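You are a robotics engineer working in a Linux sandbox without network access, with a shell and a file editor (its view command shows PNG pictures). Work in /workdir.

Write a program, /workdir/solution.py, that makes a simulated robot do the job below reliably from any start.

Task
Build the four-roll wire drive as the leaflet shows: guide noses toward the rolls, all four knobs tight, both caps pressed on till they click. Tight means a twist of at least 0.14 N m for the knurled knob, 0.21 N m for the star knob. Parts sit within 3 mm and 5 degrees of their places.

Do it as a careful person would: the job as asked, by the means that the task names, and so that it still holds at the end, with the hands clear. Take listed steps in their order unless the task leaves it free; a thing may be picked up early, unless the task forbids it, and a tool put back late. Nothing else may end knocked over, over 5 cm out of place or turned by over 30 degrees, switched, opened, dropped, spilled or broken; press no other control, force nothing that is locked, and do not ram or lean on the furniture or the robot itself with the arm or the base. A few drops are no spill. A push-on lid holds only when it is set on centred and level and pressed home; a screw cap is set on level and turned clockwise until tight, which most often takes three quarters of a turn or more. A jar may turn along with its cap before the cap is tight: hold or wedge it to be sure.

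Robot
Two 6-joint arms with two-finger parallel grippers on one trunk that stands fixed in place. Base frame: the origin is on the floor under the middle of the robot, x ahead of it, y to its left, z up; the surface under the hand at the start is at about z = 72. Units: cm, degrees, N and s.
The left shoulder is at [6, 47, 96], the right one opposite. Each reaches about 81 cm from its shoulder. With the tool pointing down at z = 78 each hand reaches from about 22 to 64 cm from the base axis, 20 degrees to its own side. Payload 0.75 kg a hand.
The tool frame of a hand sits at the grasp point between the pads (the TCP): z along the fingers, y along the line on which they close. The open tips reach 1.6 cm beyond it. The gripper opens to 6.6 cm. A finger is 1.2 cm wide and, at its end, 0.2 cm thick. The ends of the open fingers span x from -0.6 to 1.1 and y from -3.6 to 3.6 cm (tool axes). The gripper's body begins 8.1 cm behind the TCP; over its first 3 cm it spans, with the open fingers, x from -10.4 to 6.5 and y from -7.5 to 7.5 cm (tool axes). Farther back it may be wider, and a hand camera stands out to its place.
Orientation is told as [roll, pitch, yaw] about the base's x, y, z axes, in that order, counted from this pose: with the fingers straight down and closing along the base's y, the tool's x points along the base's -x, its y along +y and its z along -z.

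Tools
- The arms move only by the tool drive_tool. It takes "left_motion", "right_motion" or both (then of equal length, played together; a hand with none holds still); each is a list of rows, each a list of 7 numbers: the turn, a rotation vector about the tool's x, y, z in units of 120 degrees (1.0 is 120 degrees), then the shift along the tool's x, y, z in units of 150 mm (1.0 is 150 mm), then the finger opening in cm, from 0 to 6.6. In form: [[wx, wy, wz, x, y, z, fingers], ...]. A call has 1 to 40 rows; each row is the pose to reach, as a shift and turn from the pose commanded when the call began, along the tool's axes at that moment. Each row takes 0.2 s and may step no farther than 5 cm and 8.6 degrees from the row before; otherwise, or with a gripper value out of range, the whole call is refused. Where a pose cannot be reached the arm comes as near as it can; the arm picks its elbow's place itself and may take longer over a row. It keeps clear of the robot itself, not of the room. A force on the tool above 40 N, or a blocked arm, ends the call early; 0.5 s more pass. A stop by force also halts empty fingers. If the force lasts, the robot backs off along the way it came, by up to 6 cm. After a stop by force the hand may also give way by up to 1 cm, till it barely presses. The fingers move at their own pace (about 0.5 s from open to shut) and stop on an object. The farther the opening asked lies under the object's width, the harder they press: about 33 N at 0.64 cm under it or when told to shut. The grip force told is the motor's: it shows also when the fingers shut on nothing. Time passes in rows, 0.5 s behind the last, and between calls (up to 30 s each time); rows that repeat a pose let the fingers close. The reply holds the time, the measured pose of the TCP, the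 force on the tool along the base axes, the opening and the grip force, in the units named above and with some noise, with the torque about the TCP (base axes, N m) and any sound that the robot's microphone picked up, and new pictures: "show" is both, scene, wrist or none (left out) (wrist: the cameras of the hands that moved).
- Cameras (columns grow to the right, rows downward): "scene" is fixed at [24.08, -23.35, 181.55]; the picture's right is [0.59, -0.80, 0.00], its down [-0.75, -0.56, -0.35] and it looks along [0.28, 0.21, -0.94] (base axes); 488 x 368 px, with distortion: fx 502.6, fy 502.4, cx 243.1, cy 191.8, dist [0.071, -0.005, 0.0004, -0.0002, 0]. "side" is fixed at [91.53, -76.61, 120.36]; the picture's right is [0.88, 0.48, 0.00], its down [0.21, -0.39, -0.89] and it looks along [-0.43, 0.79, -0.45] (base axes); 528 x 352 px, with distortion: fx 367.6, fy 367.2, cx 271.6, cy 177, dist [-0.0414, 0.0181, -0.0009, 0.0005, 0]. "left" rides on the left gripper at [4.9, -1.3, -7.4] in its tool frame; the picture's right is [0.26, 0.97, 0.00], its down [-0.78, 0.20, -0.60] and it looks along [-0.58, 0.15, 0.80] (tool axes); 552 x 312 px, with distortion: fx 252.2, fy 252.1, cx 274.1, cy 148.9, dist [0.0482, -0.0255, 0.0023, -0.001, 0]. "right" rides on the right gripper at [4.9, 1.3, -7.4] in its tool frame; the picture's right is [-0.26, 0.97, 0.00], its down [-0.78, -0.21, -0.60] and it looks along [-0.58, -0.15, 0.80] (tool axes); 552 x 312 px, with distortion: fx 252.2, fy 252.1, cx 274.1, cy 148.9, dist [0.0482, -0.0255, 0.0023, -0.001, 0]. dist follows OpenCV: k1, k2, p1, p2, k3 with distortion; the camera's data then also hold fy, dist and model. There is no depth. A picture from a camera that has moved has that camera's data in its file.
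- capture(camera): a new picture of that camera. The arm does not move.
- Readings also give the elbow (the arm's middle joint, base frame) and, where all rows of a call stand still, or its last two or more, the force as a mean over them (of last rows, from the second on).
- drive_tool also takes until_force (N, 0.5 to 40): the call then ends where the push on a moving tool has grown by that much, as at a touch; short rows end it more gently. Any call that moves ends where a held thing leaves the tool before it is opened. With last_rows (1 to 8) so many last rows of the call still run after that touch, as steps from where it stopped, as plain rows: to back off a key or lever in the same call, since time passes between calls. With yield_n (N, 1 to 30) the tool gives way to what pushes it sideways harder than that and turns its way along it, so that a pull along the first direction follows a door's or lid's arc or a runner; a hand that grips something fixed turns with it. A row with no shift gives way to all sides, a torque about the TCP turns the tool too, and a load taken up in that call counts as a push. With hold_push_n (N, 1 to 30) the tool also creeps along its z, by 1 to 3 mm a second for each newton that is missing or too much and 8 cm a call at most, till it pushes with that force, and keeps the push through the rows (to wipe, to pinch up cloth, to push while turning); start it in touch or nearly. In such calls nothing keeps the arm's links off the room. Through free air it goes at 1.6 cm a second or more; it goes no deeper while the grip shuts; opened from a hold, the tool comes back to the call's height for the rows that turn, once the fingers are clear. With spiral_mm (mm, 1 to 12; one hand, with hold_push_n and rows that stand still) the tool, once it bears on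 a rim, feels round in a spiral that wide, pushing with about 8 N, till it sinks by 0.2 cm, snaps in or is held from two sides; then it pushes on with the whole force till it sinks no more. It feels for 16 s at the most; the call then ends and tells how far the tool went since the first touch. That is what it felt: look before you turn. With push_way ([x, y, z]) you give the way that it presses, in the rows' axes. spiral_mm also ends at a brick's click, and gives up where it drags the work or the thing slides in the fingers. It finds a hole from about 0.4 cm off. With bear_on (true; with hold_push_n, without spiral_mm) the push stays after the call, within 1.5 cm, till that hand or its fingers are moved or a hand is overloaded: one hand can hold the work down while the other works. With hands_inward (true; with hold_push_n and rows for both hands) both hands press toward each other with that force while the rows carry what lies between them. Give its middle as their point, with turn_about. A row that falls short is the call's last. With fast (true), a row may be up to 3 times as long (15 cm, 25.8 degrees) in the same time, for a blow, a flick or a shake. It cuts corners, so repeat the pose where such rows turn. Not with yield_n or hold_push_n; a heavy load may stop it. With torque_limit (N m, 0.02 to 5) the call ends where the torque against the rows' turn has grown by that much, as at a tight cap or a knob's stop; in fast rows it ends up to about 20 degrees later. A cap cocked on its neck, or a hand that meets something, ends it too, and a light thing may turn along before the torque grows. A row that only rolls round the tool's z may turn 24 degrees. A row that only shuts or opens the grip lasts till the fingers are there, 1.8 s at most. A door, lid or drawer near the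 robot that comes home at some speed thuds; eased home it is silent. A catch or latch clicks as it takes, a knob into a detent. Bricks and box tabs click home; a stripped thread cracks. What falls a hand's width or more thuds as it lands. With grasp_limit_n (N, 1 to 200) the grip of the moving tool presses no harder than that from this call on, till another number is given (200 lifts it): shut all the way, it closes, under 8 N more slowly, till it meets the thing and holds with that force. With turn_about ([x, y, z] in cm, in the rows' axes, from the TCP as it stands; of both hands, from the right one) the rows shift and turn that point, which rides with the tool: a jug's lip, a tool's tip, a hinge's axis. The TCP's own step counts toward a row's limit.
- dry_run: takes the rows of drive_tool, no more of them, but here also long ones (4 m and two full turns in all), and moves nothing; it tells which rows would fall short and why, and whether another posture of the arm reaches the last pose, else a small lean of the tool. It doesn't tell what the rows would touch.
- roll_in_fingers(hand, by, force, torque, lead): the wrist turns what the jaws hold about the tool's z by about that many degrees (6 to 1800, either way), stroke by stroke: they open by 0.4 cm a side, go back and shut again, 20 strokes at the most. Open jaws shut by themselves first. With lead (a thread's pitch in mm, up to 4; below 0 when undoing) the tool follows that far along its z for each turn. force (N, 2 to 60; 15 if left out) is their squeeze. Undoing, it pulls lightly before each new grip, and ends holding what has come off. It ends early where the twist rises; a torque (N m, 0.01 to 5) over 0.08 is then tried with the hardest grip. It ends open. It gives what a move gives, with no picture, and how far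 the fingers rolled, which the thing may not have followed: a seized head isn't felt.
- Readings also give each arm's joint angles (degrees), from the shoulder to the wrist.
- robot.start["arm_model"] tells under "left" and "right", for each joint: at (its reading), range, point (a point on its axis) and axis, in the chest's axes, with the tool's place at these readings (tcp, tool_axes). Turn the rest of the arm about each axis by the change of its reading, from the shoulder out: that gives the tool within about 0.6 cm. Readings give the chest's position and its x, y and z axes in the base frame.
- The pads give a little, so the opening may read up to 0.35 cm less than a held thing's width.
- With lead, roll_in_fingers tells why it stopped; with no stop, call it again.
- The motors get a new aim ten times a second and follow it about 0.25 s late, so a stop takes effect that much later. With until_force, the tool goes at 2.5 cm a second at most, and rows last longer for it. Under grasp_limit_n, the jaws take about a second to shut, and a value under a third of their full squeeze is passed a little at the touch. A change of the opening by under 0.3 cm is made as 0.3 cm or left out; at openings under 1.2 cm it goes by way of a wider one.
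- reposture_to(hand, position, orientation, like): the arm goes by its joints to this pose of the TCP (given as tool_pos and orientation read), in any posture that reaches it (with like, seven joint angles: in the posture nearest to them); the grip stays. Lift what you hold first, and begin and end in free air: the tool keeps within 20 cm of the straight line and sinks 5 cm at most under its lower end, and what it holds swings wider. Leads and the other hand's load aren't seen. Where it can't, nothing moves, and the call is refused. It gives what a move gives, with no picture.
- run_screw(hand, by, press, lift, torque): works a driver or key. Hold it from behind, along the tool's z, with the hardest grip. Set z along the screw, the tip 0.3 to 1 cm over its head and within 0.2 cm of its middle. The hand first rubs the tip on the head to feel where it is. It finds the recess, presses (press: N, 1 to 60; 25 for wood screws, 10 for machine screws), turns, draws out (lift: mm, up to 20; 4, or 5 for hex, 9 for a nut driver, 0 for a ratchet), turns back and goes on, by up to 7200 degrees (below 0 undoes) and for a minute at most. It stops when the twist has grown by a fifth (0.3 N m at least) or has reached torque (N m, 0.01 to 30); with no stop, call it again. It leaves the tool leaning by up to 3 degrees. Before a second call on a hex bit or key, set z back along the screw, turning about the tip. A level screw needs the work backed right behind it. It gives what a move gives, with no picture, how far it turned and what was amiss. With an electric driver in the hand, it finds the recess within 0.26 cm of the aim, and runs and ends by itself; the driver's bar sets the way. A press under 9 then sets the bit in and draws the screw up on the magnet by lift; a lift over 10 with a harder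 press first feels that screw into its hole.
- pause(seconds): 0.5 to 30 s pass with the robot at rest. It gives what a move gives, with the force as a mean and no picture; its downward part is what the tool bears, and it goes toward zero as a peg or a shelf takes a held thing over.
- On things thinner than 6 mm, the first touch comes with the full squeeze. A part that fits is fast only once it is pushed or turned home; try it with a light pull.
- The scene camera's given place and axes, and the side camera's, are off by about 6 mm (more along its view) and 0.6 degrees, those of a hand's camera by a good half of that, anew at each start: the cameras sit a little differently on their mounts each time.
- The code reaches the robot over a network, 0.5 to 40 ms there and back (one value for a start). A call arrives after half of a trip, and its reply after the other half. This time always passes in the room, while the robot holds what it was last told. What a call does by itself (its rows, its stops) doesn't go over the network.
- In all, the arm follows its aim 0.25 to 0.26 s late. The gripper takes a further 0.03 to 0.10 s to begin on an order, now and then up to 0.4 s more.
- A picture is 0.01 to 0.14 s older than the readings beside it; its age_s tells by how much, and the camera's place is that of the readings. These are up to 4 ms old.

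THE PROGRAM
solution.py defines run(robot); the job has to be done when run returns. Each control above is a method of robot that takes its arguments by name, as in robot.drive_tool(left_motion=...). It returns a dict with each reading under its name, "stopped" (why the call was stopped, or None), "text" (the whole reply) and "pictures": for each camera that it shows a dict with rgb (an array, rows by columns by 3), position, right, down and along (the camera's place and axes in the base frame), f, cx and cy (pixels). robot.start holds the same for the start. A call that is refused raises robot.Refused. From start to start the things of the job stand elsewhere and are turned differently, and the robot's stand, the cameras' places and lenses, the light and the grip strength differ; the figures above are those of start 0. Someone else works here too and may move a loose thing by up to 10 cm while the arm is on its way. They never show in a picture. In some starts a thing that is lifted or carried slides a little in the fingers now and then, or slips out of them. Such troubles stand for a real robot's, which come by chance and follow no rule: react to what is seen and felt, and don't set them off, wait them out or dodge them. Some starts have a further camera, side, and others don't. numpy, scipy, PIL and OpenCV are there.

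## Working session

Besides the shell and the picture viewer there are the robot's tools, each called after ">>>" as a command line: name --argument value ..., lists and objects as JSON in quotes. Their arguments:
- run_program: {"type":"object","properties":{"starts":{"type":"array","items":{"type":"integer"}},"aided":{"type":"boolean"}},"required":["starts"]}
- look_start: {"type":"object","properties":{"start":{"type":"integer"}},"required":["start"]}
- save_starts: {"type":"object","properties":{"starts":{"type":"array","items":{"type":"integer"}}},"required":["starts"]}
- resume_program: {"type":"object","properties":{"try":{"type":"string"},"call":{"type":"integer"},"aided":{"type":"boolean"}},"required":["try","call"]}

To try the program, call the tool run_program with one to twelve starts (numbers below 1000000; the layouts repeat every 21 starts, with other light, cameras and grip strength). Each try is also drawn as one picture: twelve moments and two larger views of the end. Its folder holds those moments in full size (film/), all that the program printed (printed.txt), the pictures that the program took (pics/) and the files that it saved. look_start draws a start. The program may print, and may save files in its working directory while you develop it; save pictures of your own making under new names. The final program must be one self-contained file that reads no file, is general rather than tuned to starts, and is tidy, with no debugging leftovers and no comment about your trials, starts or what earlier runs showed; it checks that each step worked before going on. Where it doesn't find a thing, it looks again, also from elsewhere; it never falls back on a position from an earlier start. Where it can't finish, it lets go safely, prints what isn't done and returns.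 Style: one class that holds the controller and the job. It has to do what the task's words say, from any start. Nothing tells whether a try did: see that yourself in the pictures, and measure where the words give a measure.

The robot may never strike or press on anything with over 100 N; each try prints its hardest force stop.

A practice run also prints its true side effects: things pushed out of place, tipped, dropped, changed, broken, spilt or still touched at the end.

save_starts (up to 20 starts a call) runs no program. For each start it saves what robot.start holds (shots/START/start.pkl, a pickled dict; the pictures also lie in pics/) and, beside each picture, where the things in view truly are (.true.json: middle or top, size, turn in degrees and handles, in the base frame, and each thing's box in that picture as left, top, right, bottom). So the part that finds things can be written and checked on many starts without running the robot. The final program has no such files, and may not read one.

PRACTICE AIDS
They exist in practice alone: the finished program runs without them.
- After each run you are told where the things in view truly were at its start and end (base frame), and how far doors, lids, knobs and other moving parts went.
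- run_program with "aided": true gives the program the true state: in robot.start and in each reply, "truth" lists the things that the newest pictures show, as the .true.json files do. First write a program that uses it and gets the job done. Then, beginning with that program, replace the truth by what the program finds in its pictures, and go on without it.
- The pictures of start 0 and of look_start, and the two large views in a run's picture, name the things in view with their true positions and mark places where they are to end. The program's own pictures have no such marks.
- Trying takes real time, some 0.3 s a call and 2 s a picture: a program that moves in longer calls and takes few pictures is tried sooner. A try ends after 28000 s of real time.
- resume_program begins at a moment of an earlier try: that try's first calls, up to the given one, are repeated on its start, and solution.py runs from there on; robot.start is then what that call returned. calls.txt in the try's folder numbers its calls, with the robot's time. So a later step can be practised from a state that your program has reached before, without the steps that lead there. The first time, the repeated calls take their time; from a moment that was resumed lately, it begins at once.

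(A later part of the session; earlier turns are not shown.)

View /workdir/tmp/b.png

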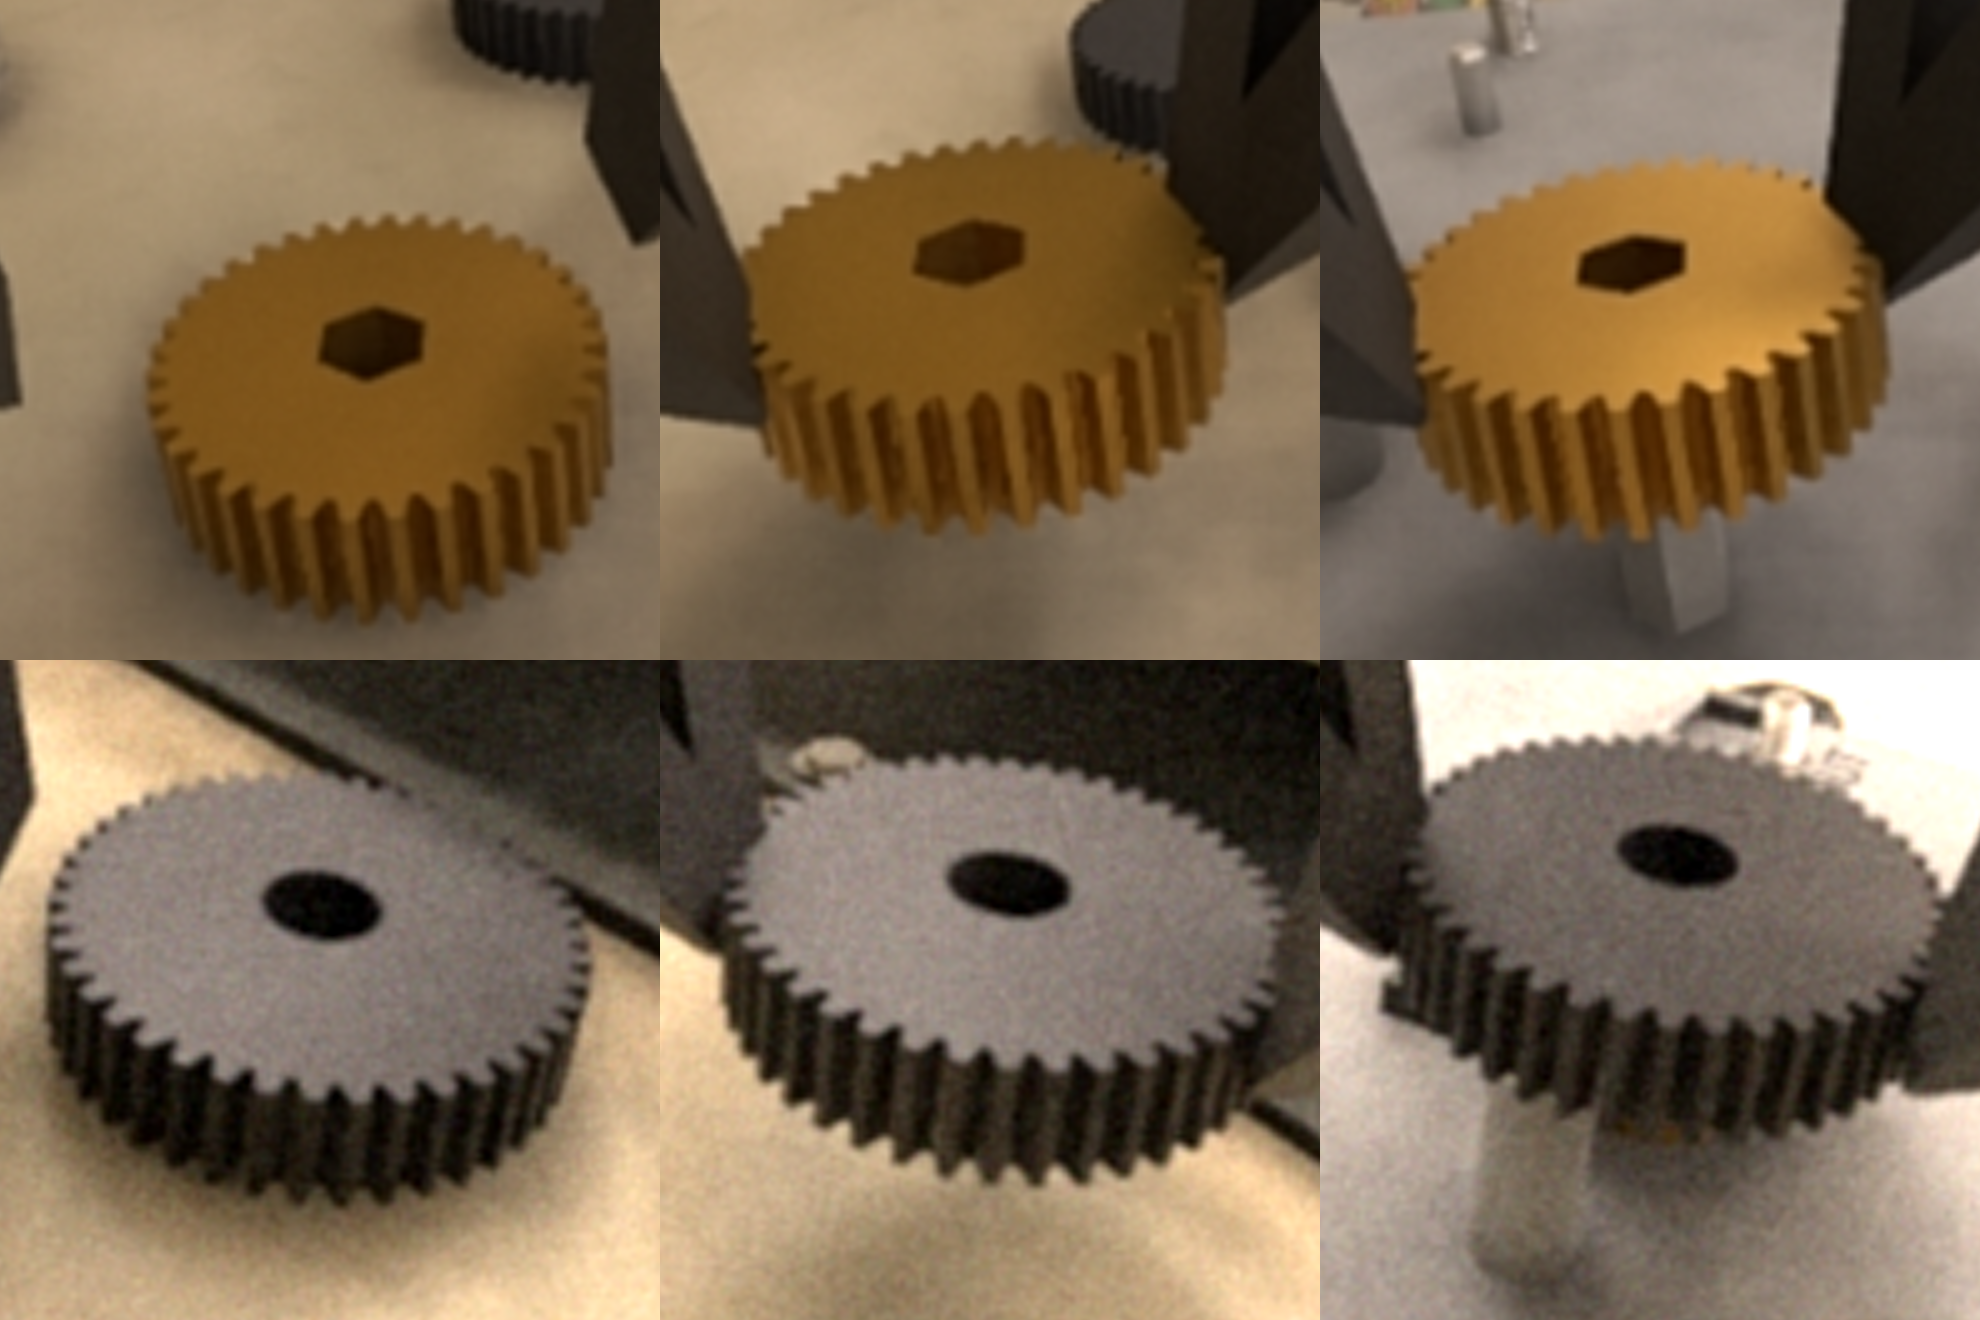

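```bash
cd /workdir && ls && wc -l src/*.py && cat src/a_geom.py src/b_vis.py
```

```text
base.py
crop.py
dev.py
exp.py
kin.py
lib0.py
mk.py
mont.py
old
pics
pm.py
pp.py
runs
shots
solution.py
src
start0
t10.py
t11.py
t12.py
t13.py
t14.py
t15.py
t16.py
t17.py
t18.py
t19.py
t2.py
t20.py
t21.py
t22.py
t23.py
t24.py
t25.py
t26.py
t3.py
t5.py
t6.py
t7.py
t8.py
t9.py
tmp
view.py
vis.py
vw.py
  133 src/a_geom.py
  192 src/b_vis.py
  208 src/c_shape.py
  283 src/e_core.py
   69 src/f_plan.py
   58 src/g_job.py
   37 src/x_dev.py
  980 total
"""Builds the four-roll wire drive with two soft arms and their hand cameras."""
import time
from types import SimpleNamespace

import cv2
import numpy as np
from scipy.optimize import least_squares
from scipy.spatial import ConvexHull
from scipy.spatial.transform import Rotation

DEG = np.pi / 180
UP = np.array([0, 0, 1.])
DOWN_AXES = np.diag([-1., 1, -1])
LINK_TO_TOOL = np.array([[0, 0, 1.], [0, 1, 0], [-1, 0, 0]])
TABLE = 72.


# ---------------------------------------------------------------- poses and arm kinematics

def about(axis, angle):
    """Rotation about the x, y or z axis (0, 1, 2)."""
    i, j = (axis + 1) % 3, (axis + 2) % 3
    R = np.eye(3)
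    R[i, i] = R[j, j] = np.cos(angle)
    R[j, i] = np.sin(angle)
    R[i, j] = -R[j, i]
    return R


def pose(p=(0, 0, 0), R=None):
    T = np.eye(4)
    T[:3, 3] = p
    if R is not None:
        T[:3, :3] = R
    return T


def flat(x, y, z, yaw=0.):
    return pose((x, y, z), about(2, yaw))


def inv(T):
    return pose(-T[:3, :3].T @ T[:3, 3], T[:3, :3].T)


def apply(T, X):
    return np.asarray(X, float) @ T[:3, :3].T + T[:3, 3]


def lifted(T, dz):
    return pose((0, 0, dz)) @ T


def step(d):
    """Pose of a six-vector: shift and rotation vector."""
    return pose(d[:3], Rotation.from_rotvec(d[3:]).as_matrix())


def gap(A, B):
    """Six-vector from pose A to pose B, in A's axes."""
    D = inv(A) @ B
    return np.r_[D[:3, 3], Rotation.from_matrix(D[:3, :3]).as_rotvec()]


def blend(A, B, t):
    return A @ step(gap(A, B) * t)


def yaw_of(T):
    return np.arctan2(T[1, 0] - T[0, 1], T[0, 0] + T[1, 1])


def wrap(angle, period=2 * np.pi):
    return (angle + period / 2) % period - period / 2


def hand_axes(heading, tilt):
    """Tool axes with the fingers closing level and leaning forward along the heading."""
    return about(2, heading) @ about(1, -tilt) @ DOWN_AXES


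def forward(arm, q, jacobian=False):
    """Tool pose for waist, shoulder, elbow, forearm roll, wrist pitch and tool roll."""
    R, p, axes, points = np.eye(3), arm.shoulder, [], []
    for axis, angle, length in zip((2, 1, 1, 0, 1, 0), q, arm.links):
        axes.append(R[:, axis])
        points.append(p)
        R = R @ about(axis, angle)
        p = p + R[:, 0] * length
    T = pose(p, R @ LINK_TO_TOOL)
    if not jacobian:
        return T
    return T, np.vstack([np.cross(axes, p - np.array(points)).T, np.transpose(axes)])


def inverse(arm, T):
    """Elbow-up joint angles for a tool pose; out of reach, the elbow comes out straight."""
    _, upper, fore, _, _, hand = arm.links
    d = T[:3, 3] - hand * T[:3, 2] - arm.shoulder
    D = np.linalg.norm(d)
    waist = np.arctan2(d[1], d[0])
    elbow = np.arccos(np.clip((D * D - upper ** 2 - fore ** 2) / (2 * upper * fore), -1, 1))
    shoulder = -np.arcsin(d[2] / D) - np.arctan2(fore * np.sin(elbow), upper + fore * np.cos(elbow))
    M = (about(2, waist) @ about(1, shoulder + elbow)).T @ T[:3, :3] @ LINK_TO_TOOL.T
    return np.array([waist, shoulder, elbow, np.arctan2(M[1, 0], -M[2, 0]),
                     np.arccos(np.clip(M[0, 0], -1, 1)), np.arctan2(M[0, 1], M[0, 2])])


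def tool_at(arm, q):
    """Where the tool truly is at the joint readings q."""
    return pose(arm.shift) @ forward(arm, q + arm.offset)


def joints_for(arm, T):
    """Joint readings at which the tool truly is at the pose T."""
    return inverse(arm, pose(-arm.shift) @ T) - arm.offset


def reach_margin(q):
    """Degrees that the joints keep from their limits and from the wrist's singularity."""
    _, shoulder, elbow, roll, pitch, twist = q / DEG
    return min(-9.5 - shoulder, (elbow - 8) / 2, (pitch - 12) / 2, (120 - pitch) / 2, 150 - elbow,
               (150 - abs(roll)) / 4, (170 - abs(twist)) / 4)


def read_pose(reply, name):
    R = Rotation.from_euler('xyz', reply[name + '_orientation'], degrees=True).as_matrix()
    return pose(reply[name + '_tool_pos'], R @ DOWN_AXES)


def ease(n):
    t = np.arange(1, n + 1) / n
    return t * t * (3 - 2 * t)


# ---------------------------------------------------------------- pictures and edge fitting
# An edge model is an array of rows: a point, the edge's direction, and the way to its darker side.

def make_view(picture, T=None):
    if T is None:
        u, _, v = np.linalg.svd(np.transpose([picture['right'], picture['down'], picture['along']]))
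        T = pose(picture['position'], u @ v)
    rgb = np.asarray(picture['rgb'], np.float32)
    return SimpleNamespace(
        T=T, rgb=rgb, light=cv2.GaussianBlur((rgb / 255) ** 2.2, (0, 0), .6), size=np.array(rgb.shape[1::-1]),
        focal=np.array([picture['f'], picture.get('fy', picture['f'])]),
        centre=np.array([picture['cx'], picture['cy']]),
        dist=np.array(picture.get('dist', [0] * 5), float), blockers=[], free=np.ones(rgb.shape[:2], bool))


def project(view, X):
    Y = (np.asarray(X, float) - view.T[:3, 3]) @ view.T[:3, :3]
    z = np.maximum(Y[..., 2], .05)
    x, y, k = Y[..., 0] / z, Y[..., 1] / z, view.dist
    r = np.minimum(x * x + y * y, 2.2)
    d = 1 + r * (k[0] + r * (k[1] + r * k[4]))
    return np.stack([x * d + 2 * k[2] * x * y + k[3] * (r + 2 * x * x),
                     y * d + 2 * k[3] * x * y + k[2] * (r + 2 * y * y)], -1) * view.focal + view.centre


def rays(view, pixels):
    K = np.array([[view.focal[0], 0, view.centre[0]], [0, view.focal[1], view.centre[1]], [0, 0, 1]])
    n = cv2.undistortPoints(np.array(pixels, float).reshape(-1, 1, 2), K, view.dist).reshape(-1, 2)
    d = np.c_[n, np.ones(len(n))] @ view.T[:3, :3].T
    return d / np.linalg.norm(d, axis=1)[:, None]


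def sample(image, pixels, how=cv2.INTER_CUBIC):
    m = pixels.astype(np.float32)
    return cv2.remap(image, m[..., 0], m[..., 1], how, borderMode=cv2.BORDER_REPLICATE)


def in_frame(view, X, margin=3):
    u = project(view, X)
    ahead = (X - view.T[:3, 3]) @ view.T[:3, 2] > 1
    return ahead & (u > margin).all(-1) & (u < view.size - 1 - margin).all(-1)


def hidden(X, eye, solids):
    """Which points lie behind one of the convex solids (rows of outward planes) as seen from the eye."""
    out = np.zeros(len(X), bool)
    for S in solids:
        a, b = (eye - X) @ S[:, :3].T, -S[:, 3] - X @ S[:, :3].T
        t = b / np.where(np.abs(a) < 1e-9, 1e-9, a)
        out |= np.maximum(np.where(a < 0, t, -1).max(1), 0) < np.minimum(np.where(a >= 0, t, 2).min(1), 1)
    return out


def circle(r, n=16, x=0., y=0., start=0.):
    a = start + np.arange(n) * 2 * np.pi / n
    return np.c_[x + r * np.cos(a), y + r * np.sin(a)]


def rectangle(a, b, x=0., y=0.):
    return np.array([[x - a, y - b], [x + a, y - b], [x + a, y + b], [x - a, y + b]])


def prism(outline, z0, z1, shrink=.03):
    e = np.roll(outline, -1, 0) - outline
    n = np.c_[e[:, 1], -e[:, 0]] / np.linalg.norm(e, axis=1)[:, None]
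    sides = np.c_[n, np.zeros(len(n)), shrink - (n * outline).sum(1)]
    return np.vstack([sides, [0, 0, 1, shrink - z1], [0, 0, -1, z0 + shrink]])


def line(a, b, n, dark=(0, 0, 0)):
    a, b = np.array(a, float), np.array(b, float)
    t = (.1 + .8 * (np.arange(n) + .5) / n)[:, None]
    return np.c_[a + (b - a) * t, np.tile(np.r_[(b - a) / np.linalg.norm(b - a), dark], (n, 1))]


def arc(r, z, n, middle=0., half=np.pi, x=0., y=0., out=0, up=0):
    a = middle + half * (2 * (np.arange(n) + .5) / n - 1)
    c, s, o = np.cos(a), np.sin(a), np.ones(n)
    return np.c_[x + r * c, y + r * s, z * o, -s, c, 0 * o, out * c, out * s, up * o]


def flanks(r, z0, z1, n, eye, x=0., y=0., out=0):
    """The two outlines of an upright cylinder."""
    a = np.arctan2(eye[1] - y, eye[0] - x)
    h = np.arccos(min(1, r / np.hypot(eye[0] - x, eye[1] - y)))
    ways = [np.array([np.cos(b), np.sin(b), 0]) for b in (a - h, a + h)]
    return np.vstack([line((x, y, z0) + r * w, (x, y, z1) + r * w, n, out * w) for w in ways])


def visible_edges(view, model, T):
    """Model edges that the view can see, in the model's frame."""
    eye = apply(inv(T), view.T[:3, 3])
    E, solids = model(eye)
    X = apply(T, E[:, :3])
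    return E[in_frame(view, X) & ~hidden(E[:, :3], eye, solids) & ~hidden(X, view.T[:3, 3], view.blockers)]


def edge_pixels(view, E, T):
    u = project(view, apply(T, E[:, :3]))
    t = project(view, apply(T, E[:, :3] + .01 * E[:, 3:6])) - u
    t /= np.linalg.norm(t, axis=1)[:, None] + 1e-12
    return u, t, np.c_[t[:, 1], -t[:, 0]]


def match_edges(view, E, T, reach):
    """For each model edge: the nearest picture edge across it, the normal, and whether there is one."""
    u, t, n = edge_pixels(view, E, T)
    s = np.arange(-reach - 1, reach + 1.01, .5)
    P = sum(sample(view.light, u[:, None] + n[:, None] * s[:, None] + t[:, None] * k) for k in (-1, 0, 1)) / 3
    d, s = P[:, 2:] - P[:, :-2], s[1:-1]
    g = np.linalg.norm(d, axis=2)
    contrast = (g / (np.linalg.norm(P[:, 1:-1], axis=2) + .04))[:, 1:-1]
    darker = ((project(view, apply(T, E[:, :3] + .01 * E[:, 6:9])) - u) * n).sum(1)
    peak = (g[:, 1:-1] >= g[:, 2:]) & (g[:, 1:-1] > g[:, :-2]) & (contrast > .026)
    peak &= d[:, 1:-1].sum(2) * np.sign(darker)[:, None] <= 0
    score = np.where(peak, np.sqrt(contrast) * np.exp(-.5 * (s[1:-1] / (.6 * reach)) ** 2), 0)
    i, k, found = score.argmax(1) + 1, np.arange(len(u)), score.max(1) > 0
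    a, b, c = g[k, i - 1], g[k, i], g[k, i + 1]
    offset = s[i] + .25 * (a - c) / np.minimum(a - 2 * b + c, -1e-9)
    return u + n * (offset * found)[:, None], n, found


def fit_pose(views, model, T, sigma, reaches=(4, 3, 2), prior=None):
    """Pose that puts a model's edges on those of the pictures; sigma is the prior's spread in the model's axes."""
    prior, weight = T if prior is None else prior, 1 / np.array(sigma, float)
    nudges = [step(k * 1e-4) for k in np.eye(6)]
    fit = SimpleNamespace(T=T, share=0., count=0, rows=np.zeros((1, 7)))
    for reach in reaches:
        matches = [(v, E, *match_edges(v, E, T, reach))
                   for v in views for E in [visible_edges(v, model, T)] if len(E)]
        if not matches:
            return fit
        found = np.hstack([m[4] for m in matches])
        for _ in range(3):
            across = [np.hstack([((project(v, apply(M, E[:, :3])) - u) * n).sum(1) for v, E, u, n, _ in matches])
                      for M in [T] + [T @ N for N in nudges]]
            e, J = -across[0], (np.array(across[1:]) - across[0]).T / 1e-4
            w = np.sqrt(found / (1 + (e / (.25 * reach)) ** 2)) / .5
            A = np.vstack([J * w[:, None], np.diag(weight)])
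            d = np.linalg.lstsq(A, np.r_[e * w, gap(T, prior) * weight], rcond=None)[0]
            T, e = T @ step(d), e - J @ d
    return SimpleNamespace(T=T, share=(found & (np.abs(e) < .9)).mean(), count=len(e), rows=np.c_[J, e] * w[:, None])


def edge_field(view):
    """Edge directions of a picture as doubled angles, weighted by a saturating strength."""
    if not hasattr(view, 'field'):
        image = cv2.GaussianBlur(view.rgb, (0, 0), 1.)
        scale = 8 * (np.linalg.norm(image, axis=2, keepdims=True) + 40)
        gx, gy = cv2.Sobel(image, cv2.CV_32F, 1, 0) / scale, cv2.Sobel(image, cv2.CV_32F, 0, 1) / scale
        xx, xy, yy = (gx * gx).sum(2), (gx * gy).sum(2), (gy * gy).sum(2)
        m = np.sqrt(xx + yy) + 1e-6
        view.field = np.dstack([xx - yy, 2 * xy]) * (view.free / (m + .02) / m)[..., None].astype(np.float32)
    return view.field


def best_shift(view, E, T, reach):
    """Picture shift that lays most model edges on picture edges, and its score."""
    u, _, n = edge_pixels(view, E, T)
    field = np.pad(edge_field(view), ((reach, reach), (reach, reach), (0, 0)))
    w = 2 * reach + 1
    score = np.zeros((w, w), np.float32)
    for (x, y), (nx, ny) in zip(np.round(u).astype(int), n):
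        score += field[y:y + w, x:x + w] @ np.float32([nx * nx - ny * ny, 2 * nx * ny])
    row, column = np.unravel_index(score.argmax(), score.shape)
    return np.array([column, row]) - reach, score.max() / (len(u) + 10)


def search_pose(view, model, guesses, reach):
    """The guessed poses, each swung about the camera onto the picture's edges, best first."""
    eye, ranked = view.T[:3, 3], []
    for T in guesses:
        E = visible_edges(view, model, T)
        if len(E) >= 10:
            shift, score = best_shift(view, E, T, reach)
            u = project(view, apply(T, E[:, :3])).mean(0)
            swing = step(np.r_[eye, np.cross(*rays(view, [u, u + shift]))]) @ pose(-eye)
            ranked.append((score, swing @ T))
    return [T for _, T in sorted(ranked, key=lambda entry: -entry[0])]


def condense(fit, floor):
    """A fit as seven-column rows [A | b] with cost |A d - b|, loosened by the model's own error."""
    rows = np.linalg.qr(fit.rows, mode='r')[:6]
    A = rows[:, :6] * floor
    return np.linalg.solve(np.linalg.cholesky(np.eye(len(rows)) + A @ A.T), rows)


def spread(shift, turn):
    return np.r_[np.broadcast_to(shift, 3), np.broadcast_to(turn, 3) * DEG]
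```

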